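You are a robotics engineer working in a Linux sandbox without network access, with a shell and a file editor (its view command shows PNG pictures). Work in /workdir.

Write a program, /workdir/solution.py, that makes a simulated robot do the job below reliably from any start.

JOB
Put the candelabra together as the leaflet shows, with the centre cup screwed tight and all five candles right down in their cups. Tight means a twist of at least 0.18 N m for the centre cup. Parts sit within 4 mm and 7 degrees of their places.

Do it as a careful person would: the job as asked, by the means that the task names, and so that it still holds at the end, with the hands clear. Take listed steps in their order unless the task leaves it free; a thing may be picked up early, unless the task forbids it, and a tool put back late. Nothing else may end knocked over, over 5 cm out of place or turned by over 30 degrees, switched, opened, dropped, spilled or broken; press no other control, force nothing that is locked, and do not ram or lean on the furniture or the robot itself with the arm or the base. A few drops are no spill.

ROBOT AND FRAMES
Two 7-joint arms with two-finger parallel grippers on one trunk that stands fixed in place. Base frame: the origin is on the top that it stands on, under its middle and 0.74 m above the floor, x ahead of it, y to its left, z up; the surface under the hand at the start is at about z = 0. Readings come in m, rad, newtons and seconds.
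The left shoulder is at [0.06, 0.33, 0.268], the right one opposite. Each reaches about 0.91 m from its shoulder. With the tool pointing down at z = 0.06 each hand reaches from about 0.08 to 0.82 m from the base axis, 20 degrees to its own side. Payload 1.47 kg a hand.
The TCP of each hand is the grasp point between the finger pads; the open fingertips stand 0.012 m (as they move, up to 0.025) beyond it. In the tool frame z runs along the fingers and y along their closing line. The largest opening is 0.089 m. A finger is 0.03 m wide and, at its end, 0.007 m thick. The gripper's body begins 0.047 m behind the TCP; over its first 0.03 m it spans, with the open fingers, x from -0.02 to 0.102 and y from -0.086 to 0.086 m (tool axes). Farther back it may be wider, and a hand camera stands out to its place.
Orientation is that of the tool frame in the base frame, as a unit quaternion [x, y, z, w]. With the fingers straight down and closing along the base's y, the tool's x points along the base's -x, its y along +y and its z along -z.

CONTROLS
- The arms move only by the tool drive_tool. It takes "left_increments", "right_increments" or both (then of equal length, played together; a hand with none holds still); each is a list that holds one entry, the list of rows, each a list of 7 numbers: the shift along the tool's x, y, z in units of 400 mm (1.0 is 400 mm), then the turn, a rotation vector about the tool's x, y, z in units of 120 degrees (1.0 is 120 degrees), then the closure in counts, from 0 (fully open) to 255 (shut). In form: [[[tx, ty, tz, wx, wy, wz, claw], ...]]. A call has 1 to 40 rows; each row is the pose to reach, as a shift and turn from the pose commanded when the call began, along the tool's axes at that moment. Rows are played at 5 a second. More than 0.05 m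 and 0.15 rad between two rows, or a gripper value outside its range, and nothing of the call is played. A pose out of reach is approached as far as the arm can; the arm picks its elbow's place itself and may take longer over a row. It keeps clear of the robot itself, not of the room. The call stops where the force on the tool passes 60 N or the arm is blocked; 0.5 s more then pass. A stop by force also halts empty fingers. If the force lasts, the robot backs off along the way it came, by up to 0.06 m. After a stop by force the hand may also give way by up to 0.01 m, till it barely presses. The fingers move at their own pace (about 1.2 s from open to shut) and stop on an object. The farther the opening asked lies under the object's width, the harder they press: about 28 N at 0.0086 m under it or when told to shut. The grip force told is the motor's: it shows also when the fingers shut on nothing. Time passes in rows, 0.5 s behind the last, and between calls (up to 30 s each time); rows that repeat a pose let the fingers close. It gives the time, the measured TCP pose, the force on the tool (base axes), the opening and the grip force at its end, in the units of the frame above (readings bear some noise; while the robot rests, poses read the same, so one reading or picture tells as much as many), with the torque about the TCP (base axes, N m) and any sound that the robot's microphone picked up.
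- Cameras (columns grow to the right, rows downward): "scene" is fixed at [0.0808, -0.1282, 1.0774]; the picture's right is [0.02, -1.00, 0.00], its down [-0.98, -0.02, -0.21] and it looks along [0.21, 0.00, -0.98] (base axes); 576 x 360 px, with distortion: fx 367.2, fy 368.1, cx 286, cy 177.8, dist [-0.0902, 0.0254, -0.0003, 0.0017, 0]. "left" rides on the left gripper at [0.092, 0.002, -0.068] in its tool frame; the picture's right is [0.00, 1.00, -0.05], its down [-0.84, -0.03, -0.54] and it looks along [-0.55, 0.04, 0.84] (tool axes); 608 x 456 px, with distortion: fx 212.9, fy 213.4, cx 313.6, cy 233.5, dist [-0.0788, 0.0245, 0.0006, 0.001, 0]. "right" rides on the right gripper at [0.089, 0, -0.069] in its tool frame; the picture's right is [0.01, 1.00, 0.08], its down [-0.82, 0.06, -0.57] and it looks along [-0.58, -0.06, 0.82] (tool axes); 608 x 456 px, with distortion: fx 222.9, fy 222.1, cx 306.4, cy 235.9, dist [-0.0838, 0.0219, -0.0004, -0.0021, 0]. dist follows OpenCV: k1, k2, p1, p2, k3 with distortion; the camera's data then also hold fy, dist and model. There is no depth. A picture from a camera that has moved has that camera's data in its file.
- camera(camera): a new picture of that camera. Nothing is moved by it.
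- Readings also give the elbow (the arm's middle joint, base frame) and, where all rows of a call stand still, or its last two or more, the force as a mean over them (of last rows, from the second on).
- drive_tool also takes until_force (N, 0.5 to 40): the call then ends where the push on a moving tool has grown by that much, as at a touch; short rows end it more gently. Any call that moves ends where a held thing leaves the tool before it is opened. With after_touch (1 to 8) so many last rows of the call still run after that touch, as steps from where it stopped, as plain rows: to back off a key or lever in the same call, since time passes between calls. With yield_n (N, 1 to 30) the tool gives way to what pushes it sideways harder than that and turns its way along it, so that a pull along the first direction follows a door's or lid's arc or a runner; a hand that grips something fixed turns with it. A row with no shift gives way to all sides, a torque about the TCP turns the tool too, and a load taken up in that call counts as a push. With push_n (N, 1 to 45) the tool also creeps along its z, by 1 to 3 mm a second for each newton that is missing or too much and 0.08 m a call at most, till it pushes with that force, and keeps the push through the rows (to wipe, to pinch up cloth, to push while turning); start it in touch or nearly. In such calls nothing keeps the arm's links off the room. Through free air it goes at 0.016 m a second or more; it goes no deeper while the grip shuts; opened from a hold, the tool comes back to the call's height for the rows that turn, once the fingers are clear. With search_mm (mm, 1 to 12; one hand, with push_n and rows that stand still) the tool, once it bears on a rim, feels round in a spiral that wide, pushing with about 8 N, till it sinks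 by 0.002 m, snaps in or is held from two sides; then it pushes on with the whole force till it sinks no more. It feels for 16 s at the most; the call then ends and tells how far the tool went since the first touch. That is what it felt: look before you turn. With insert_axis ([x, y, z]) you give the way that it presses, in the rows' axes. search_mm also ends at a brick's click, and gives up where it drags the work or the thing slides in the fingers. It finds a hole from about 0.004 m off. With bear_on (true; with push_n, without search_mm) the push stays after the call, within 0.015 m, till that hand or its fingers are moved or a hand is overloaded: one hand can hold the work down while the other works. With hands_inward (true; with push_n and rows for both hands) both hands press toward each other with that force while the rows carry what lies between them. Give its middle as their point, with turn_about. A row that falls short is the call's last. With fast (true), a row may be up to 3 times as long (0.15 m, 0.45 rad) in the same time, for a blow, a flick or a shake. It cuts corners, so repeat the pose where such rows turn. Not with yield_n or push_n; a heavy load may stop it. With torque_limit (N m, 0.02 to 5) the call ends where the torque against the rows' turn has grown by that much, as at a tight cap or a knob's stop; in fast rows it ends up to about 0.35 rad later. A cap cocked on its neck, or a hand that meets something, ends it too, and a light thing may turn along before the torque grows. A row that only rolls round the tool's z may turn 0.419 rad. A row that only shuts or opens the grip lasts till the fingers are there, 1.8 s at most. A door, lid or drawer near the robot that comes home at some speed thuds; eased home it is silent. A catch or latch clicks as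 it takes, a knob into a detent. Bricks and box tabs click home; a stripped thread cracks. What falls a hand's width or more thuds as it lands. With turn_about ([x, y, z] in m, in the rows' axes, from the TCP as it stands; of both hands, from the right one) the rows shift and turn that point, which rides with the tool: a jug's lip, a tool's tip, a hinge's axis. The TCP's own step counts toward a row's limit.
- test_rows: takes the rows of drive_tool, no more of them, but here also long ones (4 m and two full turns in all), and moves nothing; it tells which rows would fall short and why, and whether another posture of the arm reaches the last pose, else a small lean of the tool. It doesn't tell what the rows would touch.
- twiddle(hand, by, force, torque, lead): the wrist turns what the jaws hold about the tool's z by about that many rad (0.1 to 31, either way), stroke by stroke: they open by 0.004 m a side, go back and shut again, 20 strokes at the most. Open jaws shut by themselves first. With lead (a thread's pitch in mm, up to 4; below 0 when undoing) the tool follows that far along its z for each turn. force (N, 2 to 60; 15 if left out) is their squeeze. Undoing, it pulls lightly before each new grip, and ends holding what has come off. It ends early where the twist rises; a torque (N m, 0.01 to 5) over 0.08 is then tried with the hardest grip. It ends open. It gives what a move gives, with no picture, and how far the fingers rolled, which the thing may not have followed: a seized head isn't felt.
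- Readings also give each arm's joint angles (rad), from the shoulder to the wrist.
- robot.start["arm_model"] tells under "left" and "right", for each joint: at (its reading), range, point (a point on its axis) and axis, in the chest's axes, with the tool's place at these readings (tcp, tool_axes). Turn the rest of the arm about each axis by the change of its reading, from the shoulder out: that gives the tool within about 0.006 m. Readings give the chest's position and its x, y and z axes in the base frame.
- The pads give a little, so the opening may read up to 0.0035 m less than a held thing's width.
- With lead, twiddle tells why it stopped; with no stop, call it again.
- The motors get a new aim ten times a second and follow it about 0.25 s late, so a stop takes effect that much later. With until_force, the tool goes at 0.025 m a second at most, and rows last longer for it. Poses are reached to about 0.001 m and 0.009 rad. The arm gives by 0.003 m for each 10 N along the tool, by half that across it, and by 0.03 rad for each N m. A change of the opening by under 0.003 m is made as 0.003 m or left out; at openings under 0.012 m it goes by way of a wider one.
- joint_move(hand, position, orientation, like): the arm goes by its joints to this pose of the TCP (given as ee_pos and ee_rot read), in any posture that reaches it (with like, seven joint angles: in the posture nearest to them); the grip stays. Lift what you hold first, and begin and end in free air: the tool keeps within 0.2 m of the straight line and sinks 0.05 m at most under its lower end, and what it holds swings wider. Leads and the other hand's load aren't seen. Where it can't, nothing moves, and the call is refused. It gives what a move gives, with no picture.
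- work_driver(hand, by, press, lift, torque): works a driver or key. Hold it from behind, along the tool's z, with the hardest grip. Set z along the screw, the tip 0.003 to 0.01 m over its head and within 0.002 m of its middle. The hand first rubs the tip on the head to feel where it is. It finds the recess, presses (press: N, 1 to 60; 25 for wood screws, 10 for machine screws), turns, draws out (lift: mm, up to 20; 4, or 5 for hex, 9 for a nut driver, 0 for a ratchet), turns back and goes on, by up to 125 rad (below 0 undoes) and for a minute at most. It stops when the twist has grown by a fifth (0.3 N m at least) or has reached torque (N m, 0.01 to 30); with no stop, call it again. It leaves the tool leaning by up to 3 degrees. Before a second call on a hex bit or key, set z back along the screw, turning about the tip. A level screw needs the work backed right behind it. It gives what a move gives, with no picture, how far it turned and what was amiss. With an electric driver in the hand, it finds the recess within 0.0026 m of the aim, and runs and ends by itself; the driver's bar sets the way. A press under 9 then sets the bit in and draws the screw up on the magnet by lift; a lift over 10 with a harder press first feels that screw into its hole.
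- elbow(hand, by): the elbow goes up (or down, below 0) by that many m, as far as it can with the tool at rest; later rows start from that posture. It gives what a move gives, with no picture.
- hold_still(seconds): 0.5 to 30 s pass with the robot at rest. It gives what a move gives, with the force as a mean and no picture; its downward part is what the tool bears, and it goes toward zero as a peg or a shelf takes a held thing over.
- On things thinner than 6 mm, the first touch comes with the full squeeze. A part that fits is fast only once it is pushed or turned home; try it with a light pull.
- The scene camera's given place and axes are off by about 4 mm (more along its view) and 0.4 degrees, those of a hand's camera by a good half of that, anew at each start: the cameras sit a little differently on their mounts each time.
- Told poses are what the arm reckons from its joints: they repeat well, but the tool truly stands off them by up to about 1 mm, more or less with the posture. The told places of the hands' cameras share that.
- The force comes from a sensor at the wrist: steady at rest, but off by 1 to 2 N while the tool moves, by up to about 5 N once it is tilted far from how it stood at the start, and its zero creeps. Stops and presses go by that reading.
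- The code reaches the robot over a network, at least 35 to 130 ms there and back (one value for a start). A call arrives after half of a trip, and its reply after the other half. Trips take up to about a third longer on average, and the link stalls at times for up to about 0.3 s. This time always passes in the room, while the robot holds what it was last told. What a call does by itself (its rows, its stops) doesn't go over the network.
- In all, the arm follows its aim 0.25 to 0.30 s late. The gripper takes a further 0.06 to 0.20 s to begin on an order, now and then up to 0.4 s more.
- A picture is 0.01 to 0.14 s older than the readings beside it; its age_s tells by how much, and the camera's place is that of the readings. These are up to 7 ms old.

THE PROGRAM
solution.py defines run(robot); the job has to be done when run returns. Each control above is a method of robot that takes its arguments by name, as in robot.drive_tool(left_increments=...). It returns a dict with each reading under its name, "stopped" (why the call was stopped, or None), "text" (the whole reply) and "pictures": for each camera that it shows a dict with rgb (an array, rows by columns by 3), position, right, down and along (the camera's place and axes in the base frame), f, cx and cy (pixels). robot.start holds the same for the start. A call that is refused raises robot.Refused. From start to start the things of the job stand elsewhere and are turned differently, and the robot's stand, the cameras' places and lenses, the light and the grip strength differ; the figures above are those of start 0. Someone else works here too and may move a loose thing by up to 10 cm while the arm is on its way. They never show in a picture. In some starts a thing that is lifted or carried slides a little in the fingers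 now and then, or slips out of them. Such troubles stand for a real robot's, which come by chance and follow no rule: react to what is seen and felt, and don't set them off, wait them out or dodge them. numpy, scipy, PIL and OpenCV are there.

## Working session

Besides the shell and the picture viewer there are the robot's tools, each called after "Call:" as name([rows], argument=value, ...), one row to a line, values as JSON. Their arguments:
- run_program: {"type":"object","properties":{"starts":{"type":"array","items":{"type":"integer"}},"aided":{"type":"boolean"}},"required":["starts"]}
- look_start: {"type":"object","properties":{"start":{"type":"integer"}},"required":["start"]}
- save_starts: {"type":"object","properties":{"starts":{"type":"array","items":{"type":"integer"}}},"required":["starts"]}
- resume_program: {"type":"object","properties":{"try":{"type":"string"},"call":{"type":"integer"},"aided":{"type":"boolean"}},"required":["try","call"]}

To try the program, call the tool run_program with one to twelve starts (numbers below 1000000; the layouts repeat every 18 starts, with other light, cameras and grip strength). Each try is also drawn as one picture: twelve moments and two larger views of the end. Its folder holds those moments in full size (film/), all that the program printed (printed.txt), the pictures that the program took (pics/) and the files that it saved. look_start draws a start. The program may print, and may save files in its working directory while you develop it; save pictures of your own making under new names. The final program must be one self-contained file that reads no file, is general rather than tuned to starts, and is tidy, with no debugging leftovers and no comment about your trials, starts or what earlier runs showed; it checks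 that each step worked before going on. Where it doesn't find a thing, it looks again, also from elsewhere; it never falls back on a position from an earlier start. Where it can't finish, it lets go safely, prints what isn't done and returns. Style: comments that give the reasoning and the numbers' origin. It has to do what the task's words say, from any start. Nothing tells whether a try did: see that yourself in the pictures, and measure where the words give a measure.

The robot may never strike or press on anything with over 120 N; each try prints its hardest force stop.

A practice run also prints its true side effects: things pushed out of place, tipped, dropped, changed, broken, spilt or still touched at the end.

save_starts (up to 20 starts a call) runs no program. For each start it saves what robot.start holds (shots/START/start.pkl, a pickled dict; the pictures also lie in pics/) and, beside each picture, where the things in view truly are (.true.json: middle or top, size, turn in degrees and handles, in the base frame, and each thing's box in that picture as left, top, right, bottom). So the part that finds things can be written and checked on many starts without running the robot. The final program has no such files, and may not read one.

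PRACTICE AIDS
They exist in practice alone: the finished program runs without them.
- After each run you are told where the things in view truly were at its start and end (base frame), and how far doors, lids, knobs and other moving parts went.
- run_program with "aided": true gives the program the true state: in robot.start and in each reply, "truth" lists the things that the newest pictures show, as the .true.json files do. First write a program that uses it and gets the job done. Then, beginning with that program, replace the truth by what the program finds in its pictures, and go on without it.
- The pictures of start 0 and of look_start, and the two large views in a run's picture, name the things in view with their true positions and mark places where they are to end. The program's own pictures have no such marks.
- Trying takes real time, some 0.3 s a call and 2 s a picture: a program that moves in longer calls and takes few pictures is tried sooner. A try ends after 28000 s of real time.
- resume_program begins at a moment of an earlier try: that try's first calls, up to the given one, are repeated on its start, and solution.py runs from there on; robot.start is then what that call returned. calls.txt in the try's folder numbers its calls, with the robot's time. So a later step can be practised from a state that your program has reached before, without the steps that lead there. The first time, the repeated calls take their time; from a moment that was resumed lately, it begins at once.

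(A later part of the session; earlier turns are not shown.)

```bash
cd /workdir && cat src/p3_room.py
```

```text
# ---------------------------------------------------------------------------
# The table and what stands on it
# ---------------------------------------------------------------------------

class Table:
    """Wherever a camera has seen cloth, the sight line is free. All else counts as taken."""

    CELL = 0.01
    TALLEST = 0.28  # the leaflet, at 0.265, is the tallest thing on the table

    def __init__(self):
        self.level = 0.0
        self.xs, self.ys = 0.35 + span(0.75, self.CELL), span(1.0, self.CELL)  # all that the arms reach
        self.cells = lattice(self.xs, self.ys, [0.0])
        self.heights = np.full(len(self.cells), self.TALLEST)
        self.edges = None

    def carve(self, view):
        for height in np.arange(0, self.TALLEST - 0.01, 0.02):
            open_cells = np.flatnonzero(self.heights > height)
            pixels = view.project(self.cells[open_cells] + (self.level + height) * Z)
            framed = view.frames(pixels)
            column, row = pixels[framed].round().astype(int).T
            self.heights[open_cells[framed][view.cloth[row, column] > 0]] = height
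        bare = ndimage.binary_opening((self.heights == 0).reshape(len(self.xs), -1), np.ones((4, 4)))
        self.edges = ConvexHull(self.cells[bare.ravel(), :2]).equations

    def inset(self, points, walls_only=False):
        """How far points lie within the table's outline. Any side may be a wall, but for those behind the robot."""
        edges = self.edges[self.edges[:, 0] > -0.3] if walls_only else self.edges
        return -(points[..., :2] @ edges[:, :2].T + edges[:, 2]).max(-1)

    def clutter(self, things):
        """Surface points of all that stands on the table and is none of these things."""
        heights = self.heights * (self.inset(self.cells) > 0)
        for thing in things:
            # A standing candle has its block, 24 mm high, for 40 mm round it.
            in_block = thing.shape is CANDLE and thing.pose[2, 2] > 0.9 and thing.pose[2, 3] < self.level + 0.02
            reach = 0.045 if in_block else 0.025
            close = np.flatnonzero(norm((self.cells - thing.middle)[:, :2]) < 0.2)
            close = close[cKDTree(thing.cloud[:, :2]).query(self.cells[close, :2])[0] < reach]
            heights[close] = np.minimum(heights[close], 0.024 * in_block)
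        lowest = ndimage.minimum_filter(heights.reshape(len(self.xs), -1), 3).ravel()
        layers = [self.cells[(lowest < z) & (z < heights)] + z * Z for z in np.arange(0.01, self.TALLEST, 0.02)]
        return np.concatenate(layers + [(self.cells + heights[:, None] * Z)[heights > 0]]) + self.level * Z


# ---------------------------------------------------------------------------
# The arms
# ---------------------------------------------------------------------------

DOWN = turn(Y, np.pi)
ROW_SHIFT, ROW_TURN = 0.02, 0.1  # an easy pace, at 5 rows a second


class Trouble(Exception):
    """A step did not work out."""


def pinch(gap, margin):
    """A cost that is 0 with the margin kept and 1 at touch."""
    return (1 - gap / margin).clip(0, None) ** 2


def straight(start, goal, step):
    """Poses a row apart, from start (left out) to goal."""
    move = inv(start) @ goal
    rows = int(max(norm(place(move)) / step, norm(rotvec(move)) / ROW_TURN)) + 1
    shares = np.arange(1, rows + 1) / rows
    return start @ shift(shares[:, None] * place(move)) @ turn(rotvec(move), shares)


def legs(a, b, step):
    """Joint angles from a (left out) to b; the last joint has a short lever and may go thrice as far."""
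    return np.linspace(a, b, int(np.ceil((abs(b - a) / (1, 1, 1, 1, 1, 1, 3)).max() / step)) + 1)[1:]


class Arm:
    def __init__(self, robot, name):
        self.robot, self.name, self.reading = robot, name, robot.start
        model, chest = robot.start["arm_model"][name], shift(robot.start["chest position"])
        chest[:3, :3] = np.transpose(robot.start["chest axes"])
        self.rest, self.range = np.array(model["at"]), np.array(model["range"])
        self.pivots, self.axes = carry(chest, np.array(model["point"])), unit(np.array(model["axis"]) @ chest[:3, :3].T)
        self.rest_tool = shift(model["tcp"])
        self.rest_tool[:3, :3] = np.transpose(model["tool_axes"])
        self.rest_tool = chest @ self.rest_tool
        self.shoulder = self.pivots[0]
        self.mount = Mount()
        self.aim, self.claw = self.pose, 0
        self.held, self.grip = None, None  # the thing in the hand, and its pose in the tool frame
        self.first_view = self.look()
        self.eye = carry(inv(self.pose), self.first_view.eye)

    def read(self, what):
        return np.array(self.reading[f"{self.name}_{what}"], float)

    @property
    def pose(self):
        return shift(self.read("ee_pos")) @ turn(Rotation.from_quat(self.read("ee_rot")).as_rotvec())

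    @property
    def opening(self):
        return float(self.read("opening"))

    def look(self):
        picture = self.robot.camera(camera=self.name)["pictures"][self.name]
        return View(picture, self.mount, self.pose, self.opening)

    def chain(self, angles):
        """Tool poses, joint pivots and joint axes for rows of joint angles."""
        pose, pivots, axes = shift(0 * angles[:, :3]), [], []
        for pivot, axis, angle in zip(self.pivots, self.axes, (angles - self.rest).T):
            pivots.append(pose[:, :3, :3] @ pivot + place(pose))
            axes.append(pose[:, :3, :3] @ axis)
            pose = pose @ about(pivot, turn(axis, angle))
        return pose @ self.rest_tool, np.stack(pivots, 1), np.stack(axes, 1)

    def solve(self, poses):
        """Joint angles for tool poses with the elbow up (third joint at 0), and by how much they miss."""
        bearing = heading(place(poses) - 0.25 * poses[:, :3, 2] - self.shoulder)
        side = np.sign(self.axes[0, 2])  # the arms mirror each other
        angles = np.tile([0, 0, 0, 1.2, 0, 1.2, 0.0], (len(poses), 1))
        angles[:, 0] = side * bearing
        angles[:, 6] = side * (bearing - heading(poses[:, :3, 1]) - np.pi / 2)
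        for _ in range(14):
            tool, pivots, axes = self.chain(angles)
            error = np.hstack([place(poses) - place(tool), 0.3 * rotvec(poses @ inv(tool))])
            jacobian = np.dstack([np.cross(axes, place(tool)[:, None] - pivots), 0.3 * axes])
            jacobian[:, 2] = 0
            step = (jacobian @ np.linalg.solve(jacobian.swapaxes(1, 2) @ jacobian + 1e-4 * np.eye(6), error[..., None]))[..., 0]
            angles += step / np.maximum(1, abs(step).max(1, keepdims=True) / 0.4)
        return wrap(angles), norm(error)

    def balls(self, angles):
        """The arm as spheres (x, y, z, radius): upper arm and elbow, forearm and wrist, hand, camera."""
        tool, pivots, _ = self.chain(angles)
        shoulder, elbow, wrist, flange = pivots[:, 0], pivots[:, 3], pivots[:, 5], pivots[:, 6]
        eye = tool[:, :3, :3] @ self.eye + place(tool)
        spheres = [(a + share * (b - a), radius) for a, b, sizes in (
            (shoulder, elbow, {0: 0.11, 0.35: 0.08, 0.7: 0.09, 1: 0.11}),
            (elbow, wrist, {0.25: 0.08, 0.5: 0.06, 0.75: 0.06, 1: 0.07}),
            (flange, place(tool), {-0.6: 0.06, 0: 0.06, 0.5: 0.08, 0.9: 0.05})) for share, radius in sizes.items()]
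        return np.stack([np.c_[centre, np.full(len(angles), radius)] for centre, radius in spheres + [(eye, 0.035)]], 1)

    def note(self, reading, aim=None):
        """Take in a reply. Tells why the arm stopped early, or None."""
        self.reading = reading
        # Rows count from the commanded pose, which the motors follow in steps of 1 mm and 0.5 degrees.
        # Keeping track of it avoids adding up these roundings.
        self.aim = self.pose if aim is None or self.miss(aim) > 4 * MM else aim
        if self.held:
            self.held.pose = self.pose @ self.grip
        return reading["stopped"]

    def miss(self, goal):
        """How far the tool is from a pose; a turn counts as at 0.1 m from the TCP."""
        error = inv(self.pose) @ goal
        return max(norm(place(error)), 0.1 * norm(rotvec(error)))

    def drive(self, poses, **options):
        moves = inv(self.aim) @ poses
        rows = np.c_[place(moves) / 0.4, rotvec(moves) / (120 * DEG), np.full(len(moves), self.claw)]
        return self.note(self.robot.drive_tool(**{f"{self.name}_increments": [rows.tolist()]}, **options), poses[-1])

    def move(self, goal):
        if self.drive(np.concatenate([straight(self.aim, goal, ROW_SHIFT), [goal]])) or self.miss(goal) > 5 * MM:
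            raise Trouble(f"the {self.name} hand was held up")

    def feel(self, goal, force, step=4 * MM):
        """Move toward a pose till the push has grown by so many newtons. Tells whether it did."""
        start, way = self.aim, place(goal) - place(self.aim)
        if not self.drive(straight(start, goal, max(step, norm(way) / 39)), until_force=force):
            return False
        self.aim = shift(unit(way) * (unit(way) @ (place(self.pose) - place(goal)))) @ goal
        return True

    def swing(self, goal, angles):
        try:
            stopped = self.note(self.robot.joint_move(
                hand=self.name, position=place(goal).tolist(), like=angles.tolist(),
                orientation=Rotation.from_matrix(goal[:3, :3]).as_quat().tolist()), goal)
        except self.robot.Refused as refusal:
            stopped = str(refusal)
        if stopped:
            raise Trouble(f"the {self.name} arm did not get there: {stopped}")

    def open_to(self, opening):
        self.claw = int(np.clip(255 * (1 - opening / WIDEST), 0, 255))
        self.drive(np.array([self.aim] * 2))


class Planner:
    """Moves the arms clear of the table, the things on it and each other."""

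    def __init__(self, robot):
        self.robot, self.table, self.things = robot, Table(), []
        self.arms = [Arm(robot, name) for name in ("left", "right")]
        for arm in self.arms:
            self.table.carve(arm.first_view)

    def other(self, arm):
        return self.arms[arm is self.arms[0]]

    def judge(self, arm, opening, skip=(), load=None, alone=False):
        """A function that gives the risk of tool poses: 0 is easy, from 1 on something touches or is out of reach.

        skip are things that the hand is meant to touch, load is a cloud in the tool frame,
        and alone leaves out the other arm, which will make room.
        """
        boxes = hand_boxes(opening)
        if load is not None:
            boxes = np.concatenate([boxes, [[load.min(0), load.max(0)]]])
        corners = np.concatenate([lattice(*box.T) for box in boxes])
        points = np.concatenate([self.table.clutter([t for t in self.things if t is not arm.held])]
                                + [t.cloud for t in self.things if t not in skip and t is not arm.held])
        tree = cKDTree(points)
        # The camera pole at the origin and the arms' columns are higher than the table's map.
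        balls = [(0, 0, z, 0.05) for z in np.arange(0.05, 0.9, 0.05)]
        balls += [(*a.shoulder[:2], z, 0.065) for a in self.arms for z in np.arange(0.05, 0.3, 0.05)]
        rival = self.other(arm).balls(self.other(arm).read("joint angles")[None])[0]
        balls = np.vstack([balls, rival[:1] if alone else rival])

        def gap(local):
            beyond = np.maximum(boxes[:, None, 0] - local, local - boxes[:, None, 1])
            return (norm(beyond.clip(0, None)) + beyond.max(-1).clip(None, 0)).min(0)

        def risk(poses, angles=None):
            angles, miss = arm.solve(poses) if angles is None else (angles, 0)
            # Near a joint's end the elbow swings out; a stretched elbow or straight wrist is singular.
            spare = np.minimum(angles - arm.range[:, 0], arm.range[:, 1] - angles)
            cost = (pinch(spare, 0.45).sum(1) + pinch(2.75 - angles[:, 3], 0.4) + pinch(angles[:, 5] - 0.1, 0.4)
                    + pinch(2.2 - abs(angles[:, 4]), 0.7) + np.minimum(miss / MM, 10))
            links, outer = arm.balls(angles)[:, 2:9], carry(poses, corners)
            cost += pinch((norm(links[:, :, None, :3] - balls[:, :3]) - links[..., 3:] - balls[:, 3])[:, 2:].min((1, 2)), 0.03)
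            cost += pinch((tree.query(links[..., :3], distance_upper_bound=0.15)[0] - links[..., 3])[:, 2:].min(1), 0.03)
            cost += pinch((self.table.inset(links, walls_only=True) - links[..., 3]).min(1) + 0.02, 0.04)
            cost += pinch(self.table.inset(outer).min(1) + 0.01, 0.04) + pinch(outer[..., 2].min(1) - self.table.level, 1.5 * MM)
            for index in np.flatnonzero(cost < 5):
                pose = poses[index]
                near = points[((points > outer[index].min(0) - 0.02) & (points < outer[index].max(0) + 0.02)).all(1)]
                cost[index] += pinch(gap(carry(inv(pose), near)).min(initial=1), 0.02)
                cost[index] += pinch((gap(carry(inv(pose), balls[:, :3])) - balls[:, 3]).min(), 0.03)
            return cost

        return risk

    def routes(self, arm, goal):
        """Ways to a goal as lists of joint angles, the plainest and lowest first."""
        ends = np.array([arm.pose, goal])
        now, end = arm.read("joint angles"), arm.solve(ends)[0][1]
        floors = [0] + [z for z in (0.17, 0.23, 0.29, 0.35, 0.42) if z > ends[:, 2, 3].min()]
        # A detour rolls the hand at one spot of the way only, drawn in toward the shoulder and away from walls.
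        for detour, floor in itertools.product([None, *lattice((0.5, 0, 1), (0, 0.1, 0.2))], floors):
            lifts = (floor - ends[:, 2, 3]).clip(0, None)
            corners, miss = arm.solve(shift(lifts[:, None] * Z) @ ends)
            a, b = np.where(lifts[:, None] > 0, corners, [now, end])
            route = [now, a, b, end]
            if detour is not None:
                spot = arm.chain((a + detour[0] * (b - a))[None])[0]
                via, miss = arm.solve(shift(detour[1] * unit((arm.shoulder - place(spot)) * (1, 1, 0))) @ spot)
                route[2:2] = np.r_[via[0, :6], a[6]], np.r_[via[0, :6], b[6]]
            if miss.max() < MM:
                yield route

    def travel(self, arm, goal):
        """Long moves go by the joints: along rows the arm would swing its elbow out as the hand turns."""
        load = carry(arm.grip, arm.held.shape.cloud) if arm.held else None
        risk = self.judge(arm, arm.opening, load=load)
        best, least = None, 1
        for route in self.routes(arm, goal):
            angles = np.concatenate([route[:1]] + [legs(a, b, 0.06) for a, b in zip(route, route[1:])])
            risks = risk(arm.chain(angles)[0], angles)
            worst = risks.max() - max(risks[0], risks[-1])
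            if worst < least - 0.05:
                best, least = route, worst
            if least < 0.1:
                break
        if best is None:
            raise Trouble(f"no free way for the {arm.name} hand")
        for angles in np.concatenate([legs(a, b, 1.0) for a, b in zip(best, best[1:])])[:-1]:
            arm.swing(arm.chain(angles[None])[0][0], angles)
        arm.swing(goal, best[-1])

    def make_room(self, arm, poses):
        """Take the other arm away from where this one is to work."""
        rival = self.other(arm)
        busy = arm.balls(arm.solve(np.concatenate([poses, shift(0.15 * Z) @ poses]))[0]).reshape(-1, 4)

        def crowding(angles):
            balls = rival.balls(angles)[:, 2:, None]
            return pinch((norm(balls[..., :3] - busy[:, :3]) - balls[..., 3] - busy[:, 3]).min((1, 2)), 0.2)

        now = crowding(rival.read("joint angles")[None])[0]
        if now < 0.35:
            return
        bearing, radius, height, roll = lattice(span(140 * DEG, 20 * DEG), (0.23, 0.32), (0.34, 0.5), span(1.6, 1.6)).T
        spots = (shift(rival.shoulder * (1, 1, 0)) @ turn(Z, bearing) @ shift(np.c_[radius, 0 * radius, height])
                 @ turn(Z, np.pi + roll) @ DOWN)
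        cost = (crowding(rival.solve(spots)[0]) + self.judge(rival, rival.opening)(spots)
                + 0.1 * norm(place(spots) - place(rival.pose)) + 0.3 * height)
        for index in np.argsort(cost)[:12]:
            if cost[index] < now + 0.2:
                try:
                    return self.travel(rival, spots[index])
                except Trouble:
                    continue

    def look_at(self, point, distance, arms=None, bearing=None):
        """A picture of a point from above, by the hand that gets there best; None if neither does.

        With a bearing the camera stands 25 degrees off the vertical to that side.
        """
        yaw, lean, slant = lattice(np.arange(12) * 30 * DEG, (0, 20 * DEG), (15 * DEG, 25 * DEG, 35 * DEG)).T
        # The fingers hide what lies more than 40 degrees from the tool's axis.
        rays = np.c_[-np.sin(slant), 0 * slant, np.cos(slant)]
        poses = shift(point) @ turn(Z, yaw) @ turn(Y, lean) @ DOWN
        sight = -(poses[:, :3, :3] @ rays[..., None])[..., 0]
        wanted = Z if bearing is None else (turn(Z, bearing) @ turn(Y, 25 * DEG))[:3, 2]
        options = []
        for arm in arms or [arm for arm in self.arms if not arm.held]:
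            spots = poses @ shift(-distance * rays - arm.eye)
            risk = self.judge(arm, WIDEST, alone=True)(spots)
            cost = risk + 0.5 * norm(sight - wanted) + 0.2 * abs(slant - 25 * DEG) + [0.2 * arm.miss(spot) for spot in spots]
            options += [(cost[i], arm, spots[i]) for i in np.argsort(cost)[:2] if risk[i] < 0.7]
        for _, arm, spot in sorted(options, key=lambda option: option[0]):
            try:
                self.make_room(arm, spot[None])
                self.travel(arm, spot)
                if arm.claw:
                    arm.open_to(WIDEST)
            except Trouble:
                continue
            view = arm.look()
            self.table.carve(view)
            return view
        return None
```

```bash
cd /workdir && cat dev/lib.py dev/log.py /tmp/exp.py; ls runs/013_start18 runs/013_start18/* | head -80
```

```text
import sys,glob,pickle,time,os
sys.path.insert(0,'/workdir/dev')
from util import load,sheet,grid
for f in sorted(glob.glob('/workdir/src/p*.py')): exec(compile(open(f).read(),f,'exec'))
np.set_printoptions(suppress=True,precision=2,linewidth=200)
BY={'long branch':LONG,'short branch':SHORT,'spacer bead':BEAD,'drip pan':PAN,'red candle':CANDLE,'centre cup':CUP,'candelabra foot':FOOT}
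def view_of(f,mounts):
    p,d=load(f); c=d['cam']; s=d['state']; m=mounts.setdefault(c,Mount())
    if c=='scene': v=View(p,m)
    else:
        T=shift(s[c+'_ee_pos']); T[:3,:3]=Rotation.from_quat(s[c+'_ee_rot']).as_matrix()
        v=View(p,m,T,s[c+'_opening'])
    v.truth=d['reply'].get('truth'); v.cam=c; return v
def truth_things(tr):
    out=[]
    for t in tr:
        if t['name'] in BY:
            s=BY[t['name']]; out.append(Thing(s,shift([*t['centre'][:2],t['foot_top_z'][0]])@turn(Z,t['yaw']*DEG)))
    return out
def overlay(v,group,others=(),size=600,pad=1.25,dots=True,gain=1.0):
    pts,tg=v.outline(group,others)
    if len(pts)==0: return np.zeros((size,size,3),np.uint8)
    uv=v.project(pts); c=(uv.min(0)+uv.max(0))/2; k=size/(pad*np.ptp(uv,axis=0).max()+4)
    M=np.array([[k,0,size/2-k*c[0]],[0,k,size/2-k*c[1]]])
    im=cv2.warpAffine(v.rgb,M,(size,size),flags=cv2.INTER_CUBIC)
    im=(255*(im/255.)**(0.75)).astype(np.uint8)
    if dots:
        for q in (uv-c)*k+size/2: cv2.circle(im,(int(q[0]*16),int(q[1]*16)),20,(0,255,255),-1,cv2.LINE_AA,4)
    return im
class FakeRobot:
    def __init__(s,start): s.start=start
    def camera(s,camera): return s.start
def start_of(i): return pickle.load(open(f'/workdir/shots/{i}/start.pkl','rb'))
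SH={s.name:s for s in BY.values()}
def run_views(d,shared=True):
    L=pickle.load(open(d+'/log.pkl','rb')); fs=[f for f in sorted(glob.glob(d+'/pics/*.png'),key=lambda f:int(os.path.basename(f).split('_')[0])) if '/000_' not in f and 'scene' not in f]
    fs=fs[-len(L['views']):]
    assert len(fs)==len(L['views']),(len(fs),len(L['views']))
    M={'left':Mount(),'right':Mount()}; V=[]
    for k,(f,e) in enumerate(zip(fs,L['views'])):
        m=M[e['cam']]
        if not shared: m=Mount(); m.error=e['mount']
        v=View(dict(e['pic'],rgb=cv2.imread(f)[:,:,::-1]),m,e['tool'],e['opening']); v.truth=e['truth']; v.cam=e['cam']; v.entry=e; v.index=k; V.append(v)
    return V,M,L


# ======================= development logging (not part of the final program) =======================
import pickle as _pk, time as _time
np.set_printoptions(suppress=True, precision=2, linewidth=220)
_LOG = {'views': [], 'calls': 0}
def _save():
    _pk.dump(_LOG, open('log.pkl', 'wb'))
_look = Arm.look
def _look2(self):
    r = self.robot.camera(camera=self.name); p = r['pictures'][self.name]; _LOG['calls'] += 1
    v = View(p, self.mount, self.pose, self.opening); v.index = len(_LOG['views']); v.truth = r.get('truth')
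    job = _LOG_JOB[0] if _LOG_JOB else None
    _LOG['views'].append(dict(cam=self.name, pic={k: x for k, x in p.items() if k != 'rgb'}, tool=self.pose, opening=self.opening, mount=self.mount.error.copy(),
        truth=r.get('truth'), call=_LOG['calls'], level=job.table.level if job else 0, things=[(t.shape.name, t.pose.copy(), t is self.held) for t in job.things] if job else []))
    print(f'  [{_LOG["calls"]}] look {v.index} {self.name}')
    return v
_LOG_JOB = []
Arm.look = _look2
def lean_and_yaw(pose):
    axis = np.cross(-Z, pose[:3, 2])
    lean = unit(axis) * np.arctan2(norm(axis), -pose[2, 2])
    return lean, heading((turn(-lean) @ pose @ DOWN)[:3, 0])
_note = Arm.note
def _note2(self, reading, aim=None):
    _LOG['calls'] += 1
    r = _note(self, reading, aim)
    import sys
    names = []; f = sys._getframe(1)
    while f and len(names) < 3:
        if not f.f_code.co_name.startswith('_') and f.f_code.co_name not in ('drive', 'swing', 'run', '<module>'): names.append(f.f_code.co_name)
        f = f.f_back
    lean, yaw = lean_and_yaw(self.pose)
    extra = {k: v for k, v in reading.items() if not k.startswith(('left', 'right', 'chest')) and k not in ('text', 'pictures', 'truth', 'time', 'stopped')}
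    print(f'    [{_LOG["calls"]}]', '<'.join(names), self.name[0], (place(self.pose) * 1000).round(1), 'e', ((place(self.pose) - place(self.aim)) * 1000).round(1), 'yaw %.1f lean %.1f' % (yaw / DEG, norm(lean) / DEG), 'F', self.read('ft_force'), 'M', self.read('moment'), 'op %.1f' % (self.opening * 1000),
          'q', self.read('joint angles').round(1), 't', reading['time'], ('STOP ' + r[:70]) if r else '', extra or '')
    return r
Arm.note = _note2
_tinit = Trouble.__init__
def _tinit2(self, *a):
    print('  TROUBLE', *a); _tinit(self, *a)
Trouble.__init__ = _tinit2
_pinit = Planner.__init__
def _pinit2(self, robot):
    _pinit(self, robot); _LOG_JOB[:] = [self]; _LOG['start'] = {k: v for k, v in robot.start.items() if k != 'pictures'}
Planner.__init__ = _pinit2
_run = run
def run(robot):
    t = _time.process_time()
    try: _run(robot)
    finally:
        _save(); print(' ' * 3000); print('cpu', round(_time.process_time() - t), 'calls', _LOG['calls'], 'views', len(_LOG['views']))

def run(robot):
    p = Planner(robot)
    for arm, ys in ((p.arms[1], (-0.08, -0.28, -0.5)), (p.arms[0], (0.1, 0.3, 0.5))):
        for k, y in enumerate(ys):
            for x in (0.58, 0.38, 0.18)[::1 if k % 2 == 0 else -1]:
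                pt = np.array([x, y, 0])
                if p.table.inset(pt) > 0:
                    t = _time.process_time()
                    v = p.look_at(pt, 0.4, [arm])
                    print('survey', pt, v is not None, _time.process_time() - t)
runs/013_start18/calls.txt
runs/013_start18/film.png
runs/013_start18/log.pkl
runs/013_start18/printed.txt
runs/013_start18/solution.py

runs/013_start18:
calls.txt
film
film.png
log.pkl
pics
printed.txt
solution.py

runs/013_start18/film:
00_0s.png
01_7s.png
02_13s.png
03_13s.png
04_18s.png
05_24s.png
06_29s.png
07_35s.png
08_40s.png
09_40s.png
10_46s.png
11_46s.png

runs/013_start18/pics:
000_left.json
000_left.png
000_right.json
000_right.png
000_scene.json
000_scene.png
001_left.json
001_left.png
002_right.json
002_right.png
008_right.json
008_right.png
011_right.json
011_right.png
013_right.json
013_right.png
017_right.json
017_right.png
020_right.json
020_right.png
022_right.json
022_right.png
025_right.json
025_right.png
027_right.json
027_right.png
029_right.json
029_right.png
034_left.json
034_left.png
037_left.json
037_left.png
039_left.json
039_left.png
042_left.json
042_left.png
```

```bash
cd /workdir && cat dev/util.py; for i in 18 19 20 21 22 23 24 25 26; do echo == $i; grep -E "TROUBLE|survey|cpu" runs/013_start$i/printed.txt | awk '{printf "%s | ", $0} END {print ""}' | sed -E 's/survey //g; s/ +0\. +\]/]/g; s/(True|False) ([0-9]+\.[0-9])[0-9]*/\1 \2/g' | cut -c1-900; done
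```

```text
import pickle,glob,cv2,numpy as np,json,sys
def load(f):
    d=pickle.load(open(f,'rb')); return d['reply']['pictures'][d['cam']], d
def sheet(ims,cols,out,scale=1):
    h=max(i.shape[0] for i in ims); w=max(i.shape[1] for i in ims)
    ims=[cv2.copyMakeBorder(i,0,h-i.shape[0],0,w-i.shape[1],cv2.BORDER_CONSTANT) for i in ims]
    while len(ims)%cols: ims.append(np.zeros_like(ims[0]))
    m=np.vstack([np.hstack(ims[i:i+cols]) for i in range(0,len(ims),cols)])
    if scale!=1: m=cv2.resize(m,None,fx=scale,fy=scale,interpolation=cv2.INTER_CUBIC if scale>1 else cv2.INTER_AREA)
    cv2.imwrite(out,m[:,:,::-1] if m.ndim==3 else m)
def project(p,X):
    R=np.array([p['right'],p['down'],p['along']]); c=(np.asarray(X)-p['position'])@R.T
    x=c[...,0]/c[...,2]; y=c[...,1]/c[...,2]; k1,k2,p1,p2,k3=p['dist']; r2=x*x+y*y
    g=1+k1*r2+k2*r2*r2+k3*r2**3
    return np.stack([p['f']*(x*g+2*p1*x*y+p2*(r2+2*x*x))+p['cx'],p['fy']*(y*g+p1*(r2+2*y*y)+2*p2*x*y)+p['cy']],-1)
def ortho(p,o,u,v,w,h,res):
    a,b=np.meshgrid((np.arange(w)-w/2+.5)*res,(np.arange(h)-h/2+.5)*res)
    X=np.asarray(o)+a[...,None]*np.asarray(u)+b[...,None]*np.asarray(v)
    uv=project(p,X).astype(np.float32)
    return cv2.remap(np.asarray(p['rgb']),uv[...,0],uv[...,1],cv2.INTER_CUBIC)
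def grid(im,res,o=(0,0),step=0.01):
    im=im.copy(); h,w=im.shape[:2]
    for k in range(-30,31):
        x=int(round(w/2+k*step/res)); y=int(round(h/2+k*step/res))
        cv2.line(im,(x,0),(x,8),(255,255,0),1); cv2.line(im,(0,y),(8,y),(255,255,0),1)
        cv2.putText(im,str(int(round((o[1]-k*step)*1000))),(10,y+4),0,0.4,(255,255,0))
        cv2.putText(im,str(int(round((o[0]+k*step)*1000))),(x-6,22),0,0.4,(255,255,0))
        for j in range(-30,31): cv2.circle(im,(x,int(round(h/2+j*step/res))),1,(0,255,255),-1)
    return im
== 18
[ 0.58 -0.08] True 0.8 | [ 0.38 -0.08] True 0.2 | [ 0.18 -0.08] True 0.1 | [ 0.18 -0.28] True 0.1 | [ 0.38 -0.28] True 0.1 | [ 0.58 -0.28] True 0.1 | [ 0.58 -0.5] True 0.2 | [ 0.38 -0.5] True 0.1 | [ 0.18 -0.5] True 0.1 | [0.58 0.1] True 0.2 | [0.38 0.1] True 0.1 | [0.18 0.1] False 0.0 | [0.18 0.3] False 0.0 | [0.38 0.3] True 0.1 | [0.58 0.3] True 0.1 | cpu 3 calls 34 views 15 | 
== 19
[ 0.58 -0.08] True 0.2 | [ 0.38 -0.08] True 0.2 | [ 0.18 -0.08] True 0.1 | [ 0.18 -0.28] True 0.2 | [ 0.38 -0.28] True 0.2 | [ 0.58 -0.28] True 0.1 | [ 0.58 -0.5] True 0.2 | [ 0.38 -0.5] True 0.1 | [ 0.18 -0.5] True 0.1 | [0.58 0.1] True 0.2 | [0.38 0.1] True 0.2 | [0.18 0.1] True 0.1 | [0.18 0.3] True 0.2 | [0.38 0.3] True 0.1 | [0.58 0.3] True 0.1 | [0.58 0.5] True 0.2 | [0.38 0.5] True 0.1 | [0.18 0.5] True 0.2 | cpu 4 calls 43 views 20 | 
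== 20
[ 0.58 -0.08] True 0.2 | [ 0.38 -0.08] True 0.2 | [ 0.18 -0.08] False 0.0 | [ 0.18 -0.28] False 0.0 | [ 0.38 -0.28] False 0.0 | [0.58 0.1] True 0.3 |   TROUBLE no free way for the left hand |   TROUBLE the left arm did not get there: it found no way there; nothing moved | [0.38 0.1] False 1.0 |   TROUBLE no free way for the left hand | [0.18 0.1] True 1.0 | [0.18 0.3] True 0.4 | [0.38 0.3] True 0.2 | [0.58 0.3] True 0.2 | [0.58 0.5] True 0.1 | [0.38 0.5] True 0.2 | [0.18 0.5] True 0.2 | cpu 5 calls 31 views 12 | 
== 21
  TROUBLE the right arm did not get there: it found no way there; nothing moved |   TROUBLE the right arm did not get there: it found no way there; nothing moved | [ 0.58 -0.08] False 0.3 | [ 0.38 -0.08] True 0.4 | [ 0.18 -0.08] True 0.4 | [ 0.18 -0.28] True 0.2 | [ 0.38 -0.28] True 0.2 | [ 0.58 -0.28] True 0.3 | [ 0.58 -0.5] True 0.1 | [ 0.38 -0.5] True 0.2 | [ 0.18 -0.5] True 0.2 | [0.58 0.1] True 0.2 | [0.38 0.1] True 0.2 | [0.18 0.1] False 0.0 | [0.18 0.3] False 0.0 | [0.38 0.3] False 0.0 | [0.58 0.3] True 0.1 | cpu 4 calls 36 views 13 | 
== 22
[ 0.58 -0.08] True 0.2 | [ 0.38 -0.08] True 0.2 | [ 0.18 -0.08] True 0.2 | [ 0.18 -0.28] True 0.2 | [ 0.38 -0.28] True 0.2 | [ 0.58 -0.28] True 0.2 | [ 0.18 -0.5] True 0.3 | [0.58 0.1] True 0.2 | [0.38 0.1] True 0.2 | [0.18 0.1] True 0.2 | [0.18 0.3] True 0.2 | [0.38 0.3] True 0.1 | [0.58 0.3] True 0.3 | [0.58 0.5] True 0.2 | [0.38 0.5] True 0.2 | [0.18 0.5] True 0.2 | cpu 4 calls 45 views 18 | 
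== 23
[ 0.58 -0.08] True 0.2 | [ 0.38 -0.08] True 0.2 | [ 0.18 -0.08] True 0.2 | [ 0.18 -0.28] True 0.2 | [ 0.38 -0.28] True 0.2 | [ 0.18 -0.5] True 0.3 | [0.58 0.1] True 0.2 | [0.38 0.1] True 0.2 | [0.18 0.1] True 0.1 | [0.18 0.3] True 0.2 | [0.38 0.3] True 0.2 | [0.58 0.3] True 0.2 | [0.58 0.5] True 0.1 | [0.38 0.5] True 0.2 | [0.18 0.5] True 0.1 | cpu 4 calls 37 views 17 | 
== 24
[ 0.58 -0.08] True 0.2 | [ 0.38 -0.08] True 0.3 | [ 0.18 -0.08] True 0.2 | [ 0.18 -0.28] True 0.2 | [ 0.38 -0.28] True 0.2 | [ 0.58 -0.28] True 0.2 | [ 0.18 -0.5] True 0.4 | [0.58 0.1] True 0.2 | [0.38 0.1] True 0.2 | [0.18 0.1] True 0.2 | [0.18 0.3] True 0.2 | [0.38 0.3] True 0.2 | [0.58 0.3] True 0.2 | [0.58 0.5] True 0.2 | [0.38 0.5] True 0.2 | cpu 4 calls 41 views 17 | 
== 25
[ 0.58 -0.08] True 0.2 | [ 0.38 -0.08] True 0.2 | [ 0.18 -0.08] False 0.0 | [ 0.18 -0.28] False 0.0 | [ 0.38 -0.28] False 0.0 |   TROUBLE the left arm did not get there: it found no way there; nothing moved |   TROUBLE the left arm did not get there: it found no way there; nothing moved | [0.58 0.1] False 0.3 |   TROUBLE the left arm did not get there: it found no way there; nothing moved |   TROUBLE the left arm did not get there: it found no way there; nothing moved | [0.38 0.1] False 0.3 |   TROUBLE the left arm did not get there: it found no way there; nothing moved | [0.18 0.1] True 0.5 | [0.18 0.3] True 0.2 | [0.38 0.3] True 0.2 | [0.58 0.3] True 0.2 | [0.58 0.5] True 0.2 | [0.38 0.5] True 0.2 | [0.18 0.5] True 0.2 | cpu 3 calls 28 views 11 | 
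== 26
[ 0.58 -0.08] True 0.2 | [ 0.38 -0.08] True 0.9 | [ 0.18 -0.08] True 0.2 | [ 0.18 -0.28] True 0.2 | [ 0.38 -0.28] True 0.2 | [ 0.58 -0.28] True 0.2 | [ 0.58 -0.5] True 0.1 | [ 0.38 -0.5] True 0.1 | [ 0.18 -0.5] True 0.2 | [0.58 0.1] True 0.2 | [0.38 0.1] True 0.1 | [0.18 0.1] True 0.1 | [0.18 0.3] True 0.8 | [0.38 0.3] True 0.1 | [0.58 0.3] True 0.2 | [0.58 0.5] True 0.1 | cpu 5 calls 41 views 18 | 
```

Call:
run_program(starts=[27,28,29,30,31,32,33,34,35], aided=true)

```text
start 27: the program ran to its end; ended at 25 s after 21 calls; force stops 0; side effects: none; picture: runs/014_start27/film.png
truly, at the start (base frame, m): long branch middle [0.466, -0.055, 0.015], turned 2.0 degrees; spacer bead middle [0.265, 0.199, 0.005], turned -25.0 degrees; short branch middle [0.562, 0.256, 0.015], turned 56.0 degrees; drip pan middle [0.175, 0.156, -0.001], turned -162.0 degrees; drip pan middle [0.28, 0.368, -0.001], turned -171.0 degrees; drip pan middle [0.425, 0.382, -0.001], turned -42.0 degrees; drip pan middle [0.377, 0.227, -0.001], turned -124.0 degrees; red candle middle [0.176, -0.046, 0.048], turned -104.0 degrees; red candle middle [0.152, -0.101, 0.048], turned -107.0 degrees; red candle middle [0.128, -0.156, 0.048], turned -37.0 degrees; red candle middle [0.219, -0.097, 0.048], turned -10.0 degrees; red candle middle [0.195, -0.152, 0.048], turned -37.0 degrees; centre cup middle [0.258, 0.046, 0.011], turned 146.0 degrees; wax taper tin middle [0.372, -0.335, 0.06], turned -170.0 degrees; candelabra foot middle [0.353, 0.121, 0.075], turned -119.0 degrees; candle holder block middle [0.179, -0.113, 0.006], turned -114.0 degrees
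truly, at the end (base frame, m): long branch middle [0.466, -0.055, 0.015], turned 2.0 degrees; spacer bead middle [0.265, 0.199, 0.005], turned -25.0 degrees; short branch middle [0.562, 0.256, 0.015], turned 56.0 degrees; drip pan middle [0.175, 0.156, -0.001], turned -162.0 degrees; drip pan middle [0.28, 0.368, -0.001], turned -171.0 degrees; drip pan middle [0.425, 0.382, -0.001], turned -42.0 degrees; drip pan middle [0.377, 0.227, -0.001], turned -124.0 degrees; red candle middle [0.176, -0.046, 0.048], turned -104.0 degrees; red candle middle [0.152, -0.101, 0.048], turned -107.0 degrees; red candle middle [0.128, -0.156, 0.048], turned -37.0 degrees; red candle middle [0.219, -0.097, 0.048], turned -10.0 degrees; red candle middle [0.195, -0.152, 0.048], turned -37.0 degrees; centre cup middle [0.258, 0.046, 0.011], turned 146.0 degrees; wax taper tin middle [0.372, -0.335, 0.06], turned -170.0 degrees; candelabra foot middle [0.353, 0.121, 0.075], turned -119.0 degrees; candle holder block middle [0.179, -0.113, 0.006], turned -114.0 degrees
                                                                                                                                                                                                                                                                                                                                                                                                                                                                                                                                                                                                                                                                                                                                                                                                                                                                                                                                                                                                                                                                                                                                                                                                                                                                                                                                                                                  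                                                                                                                                                                                                                                                                                                                                                                                                                                                                                                                                                                                                                                                                                                                                                                                                                                                                                                                                                                                                                                                                                                                                                                                         
cpu 2 calls 21 views 11

start 28: the program ran to its end; ended at 46 s after 31 calls; force stops 0; side effects: none; picture: runs/014_start28/film.png
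truly, at the start (base frame, m): long branch middle [0.55, 0.266, 0.017], turned -124.0 degrees; spacer bead middle [0.195, 0.0, 0.007], turned -54.0 degrees; short branch middle [0.512, -0.011, 0.017], turned 129.0 degrees; drip pan middle [0.235, 0.275, 0.002], turned 73.0 degrees; drip pan middle [0.405, 0.382, 0.002], turned -155.0 degrees; drip pan middle [0.485, 0.548, 0.002], turned 114.0 degrees; drip pan middle [0.59, 0.483, 0.002], turned 71.0 degrees; red candle middle [0.129, 0.177, 0.05], turned 85.0 degrees; red candle middle [0.082, 0.139, 0.05], turned -134.0 degrees; red candle middle [0.035, 0.102, 0.05], turned 128.0 degrees; red candle middle [0.143, 0.111, 0.05], turned -5.0 degrees; red candle middle [0.096, 0.073, 0.05], turned 87.0 degrees; centre cup middle [0.347, 0.038, 0.019], turned -131.0 degrees; candelabra foot middle [0.368, 0.195, 0.077], turned -113.0 degrees; candle holder block middle [0.1, 0.116, 0.008], turned -141.0 degrees; leaflet middle [0.732, 0.184, 0.129], turned -136.0 degrees
truly, at the end (base frame, m): long branch middle [0.55, 0.266, 0.017], turned -124.0 degrees; spacer bead middle [0.195, 0.0, 0.007], turned -54.0 degrees; short branch middle [0.512, -0.011, 0.017], turned 129.0 degrees; drip pan middle [0.235, 0.275, 0.002], turned 73.0 degrees; drip pan middle [0.405, 0.382, 0.002], turned -155.0 degrees; drip pan middle [0.485, 0.548, 0.002], turned 114.0 degrees; drip pan middle [0.59, 0.483, 0.002], turned 71.0 degrees; red candle middle [0.129, 0.177, 0.05], turned 85.0 degrees; red candle middle [0.082, 0.139, 0.05], turned -134.0 degrees; red candle middle [0.035, 0.102, 0.05], turned 128.0 degrees; red candle middle [0.143, 0.111, 0.05], turned -5.0 degrees; red candle middle [0.096, 0.073, 0.05], turned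 87.0 degrees; centre cup middle [0.347, 0.038, 0.019], turned -131.0 degrees; wax taper tin middle [0.364, -0.346, 0.062], turned -132.0 degrees; silver polish tin middle [0.285, -0.441, 0.047], turned 172.0 degrees; candelabra foot middle [0.368, 0.195, 0.077], turned -113.0 degrees
                                                                                                                                                                                                                                                                                                                                                                                                                                                                                                                                                                                                                                                                                                                                                                                                                                                                                                                                                                                                                                                                                                                                                                                                                                                                                                                                                                                                                                                                                                                                                                                                                                                                                                                                                                                                                                                                                                                                                                                                                                                                                                                                                                                                  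                                                                                                                                                                                                                                                                                                                                                                         
cpu 3 calls 31 views 15

start 29: the program ran to its end; ended at 49 s after 35 calls; force stops 0; side effects: none; picture: runs/014_start29/film.png
truly, at the start (base frame, m): long branch middle [0.538, 0.135, 0.019], turned -123.0 degrees; spacer bead middle [0.284, 0.275, 0.009], turned -78.0 degrees; short branch middle [0.41, -0.132, 0.019], turned -178.0 degrees; drip pan middle [0.353, 0.306, 0.003], turned -149.0 degrees; drip pan middle [0.508, 0.322, 0.003], turned -35.0 degrees; drip pan middle [0.435, 0.149, 0.003], turned 130.0 degrees; drip pan middle [0.467, 0.252, 0.003], turned 84.0 degrees; red candle middle [0.13, -0.061, 0.052], turned 77.0 degrees; red candle middle [0.093, -0.108, 0.052], turned 124.0 degrees; red candle middle [0.056, -0.155, 0.052], turned 155.0 degrees; red candle middle [0.159, -0.122, 0.052], turned -55.0 degrees; red candle middle [0.122, -0.169, 0.052], turned -61.0 degrees; centre cup middle [0.225, 0.026, 0.021], turned -106.0 degrees; leaflet middle [0.7, 0.025, 0.131], turned -134.0 degrees; candelabra foot middle [0.335, 0.094, 0.079], turned -102.0 degrees
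truly, at the end (base frame, m): long branch middle [0.538, 0.135, 0.019], turned -123.0 degrees; spacer bead middle [0.284, 0.275, 0.009], turned -78.0 degrees; short branch middle [0.41, -0.132, 0.019], turned -178.0 degrees; drip pan middle [0.353, 0.306, 0.003], turned -149.0 degrees; drip pan middle [0.508, 0.322, 0.003], turned -35.0 degrees; drip pan middle [0.435, 0.149, 0.003], turned 130.0 degrees; drip pan middle [0.467, 0.252, 0.003], turned 84.0 degrees; red candle middle [0.13, -0.061, 0.052], turned 77.0 degrees; red candle middle [0.093, -0.108, 0.052], turned 124.0 degrees; red candle middle [0.056, -0.155, 0.052], turned 155.0 degrees; red candle middle [0.159, -0.122, 0.052], turned -55.0 degrees; red candle middle [0.122, -0.169, 0.052], turned -61.0 degrees; centre cup middle [0.225, 0.026, 0.021], turned -106.0 degrees; wax taper tin middle [0.213, -0.418, 0.064], turned -84.0 degrees; silver polish tin middle [0.189, -0.544, 0.049], turned -173.0 degrees; candle holder block middle [0.117, -0.127, 0.01], turned -128.0 degrees
                                                                                                                                                                                                                                                                                                                                                                                                                                                                                                                                                                                                                                                                                                                                                                                                                                                                                                                                                                                                                                                                                                                                                                                                                                                                                                                                                                                     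                                                                                                                                                                                                                                                                                                                                                                                                                                                                                                                                                                                                                                                                                                                                                                                                                                                                                                                                                                                                                                                                                                                                                                                      
cpu 3 calls 35 views 17

start 30: the program ran to its end; ended at 58 s after 40 calls; force stops 0; side effects: none; picture: runs/014_start30/film.png
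truly, at the start (base frame, m): long branch middle [0.626, 0.25, 0.018], turned -146.0 degrees; spacer bead middle [0.521, 0.395, 0.008], turned 9.0 degrees; short branch middle [0.415, -0.139, 0.018], turned -76.0 degrees; drip pan middle [0.245, 0.12, 0.002], turned 137.0 degrees; drip pan middle [0.482, 0.513, 0.002], turned -172.0 degrees; drip pan middle [0.589, 0.46, 0.002], turned 114.0 degrees; drip pan middle [0.396, 0.289, 0.002], turned 19.0 degrees; red candle middle [0.276, 0.016, 0.051], turned -144.0 degrees; red candle middle [0.233, -0.025, 0.051], turned 92.0 degrees; red candle middle [0.189, -0.066, 0.051], turned -163.0 degrees; red candle middle [0.296, -0.048, 0.051], turned -42.0 degrees; red candle middle [0.252, -0.089, 0.051], turned 98.0 degrees; centre cup middle [0.43, 0.011, 0.02], turned -134.0 degrees; candelabra foot middle [0.406, 0.147, 0.077], turned -70.0 degrees; candle holder block middle [0.253, -0.047, 0.009], turned -137.0 degrees; wax taper tin middle [0.454, -0.362, 0.063], turned -82.0 degrees
truly, at the end (base frame, m): long branch middle [0.626, 0.25, 0.018], turned -146.0 degrees; spacer bead middle [0.521, 0.395, 0.008], turned 9.0 degrees; short branch middle [0.415, -0.139, 0.018], turned -76.0 degrees; drip pan middle [0.245, 0.12, 0.002], turned 137.0 degrees; drip pan middle [0.482, 0.513, 0.002], turned -172.0 degrees; drip pan middle [0.589, 0.46, 0.002], turned 114.0 degrees; drip pan middle [0.396, 0.289, 0.002], turned 19.0 degrees; red candle middle [0.276, 0.016, 0.051], turned -144.0 degrees; red candle middle [0.233, -0.025, 0.051], turned 92.0 degrees; red candle middle [0.189, -0.066, 0.051], turned -163.0 degrees; red candle middle [0.296, -0.048, 0.051], turned -42.0 degrees; red candle middle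 [0.252, -0.089, 0.051], turned 98.0 degrees; centre cup middle [0.43, 0.011, 0.02], turned -134.0 degrees; wax taper tin middle [0.454, -0.362, 0.063], turned -82.0 degrees; silver polish tin middle [0.363, -0.502, 0.048], turned -156.0 degrees
                                                                                                                                                                                                                                                                                                                                                                                                                                                                                                                                                                                                                                                                                                                                                                                                                                                                                                                                                                                                                                                                                                                                                                                                                                                                                                                                                                                                                                                                                                                                                                                                                                                                                                                                                                                                                                                                                                                                                                                                                                                                                                                                                                                                                                          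                                                                                                                                                                                                                                                                                                                                 
cpu 4 calls 40 views 18

start 31: the program ran to its end; ended at 46 s after 31 calls; force stops 0; side effects: none; picture: runs/014_start31/film.png
truly, at the start (base frame, m): long branch middle [0.607, 0.245, 0.017], turned -148.0 degrees; spacer bead middle [0.493, 0.035, 0.007], turned 17.0 degrees; short branch middle [0.407, -0.109, 0.017], turned -122.0 degrees; drip pan middle [0.506, 0.449, 0.002], turned -82.0 degrees; drip pan middle [0.63, 0.336, 0.002], turned 123.0 degrees; drip pan middle [0.426, 0.324, 0.002], turned 111.0 degrees; drip pan middle [0.593, 0.514, 0.002], turned 43.0 degrees; red candle middle [0.224, 0.048, 0.05], turned 80.0 degrees; red candle middle [0.176, 0.012, 0.05], turned -169.0 degrees; red candle middle [0.128, -0.024, 0.05], turned 167.0 degrees; red candle middle [0.236, -0.018, 0.05], turned 37.0 degrees; red candle middle [0.187, -0.054, 0.05], turned 103.0 degrees; centre cup middle [0.282, 0.11, 0.013], turned -148.0 degrees; candelabra foot middle [0.403, 0.166, 0.077], turned -166.0 degrees; candle holder block middle [0.194, -0.012, 0.008], turned -143.0 degrees; leaflet middle [0.794, 0.182, 0.129], turned -135.0 degrees
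truly, at the end (base frame, m): long branch middle [0.607, 0.245, 0.017], turned -148.0 degrees; spacer bead middle [0.493, 0.035, 0.007], turned 17.0 degrees; short branch middle [0.407, -0.109, 0.017], turned -122.0 degrees; drip pan middle [0.506, 0.449, 0.002], turned -82.0 degrees; drip pan middle [0.63, 0.336, 0.002], turned 123.0 degrees; drip pan middle [0.426, 0.324, 0.002], turned 111.0 degrees; drip pan middle [0.593, 0.514, 0.002], turned 43.0 degrees; red candle middle [0.224, 0.048, 0.05], turned 80.0 degrees; red candle middle [0.176, 0.012, 0.05], turned -169.0 degrees; red candle middle [0.128, -0.024, 0.05], turned 167.0 degrees; red candle middle [0.236, -0.018, 0.05], turned 37.0 degrees; red candle middle [0.187, -0.054, 0.05], turned 103.0 degrees; centre cup middle [0.282, 0.11, 0.013], turned -148.0 degrees; candelabra foot middle [0.403, 0.166, 0.077], turned -166.0 degrees; candle holder block middle [0.194, -0.012, 0.008], turned -143.0 degrees
                                                                                                                                                                                                                                                                                                                                                                                                                                                                                                                                                                                                                                                                                                                                                                                                                                                                                                                                                                                                                                                                                                                                                                                                                                                                                                                                                                                                                                                                   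                                                                                                                                                                                                                                                                                                                                                                                                                                                                                                                                                                                                                                                                                                                                                                                                                                                                                                                                                                                                                                                                                                        
cpu 4 calls 31 views 13

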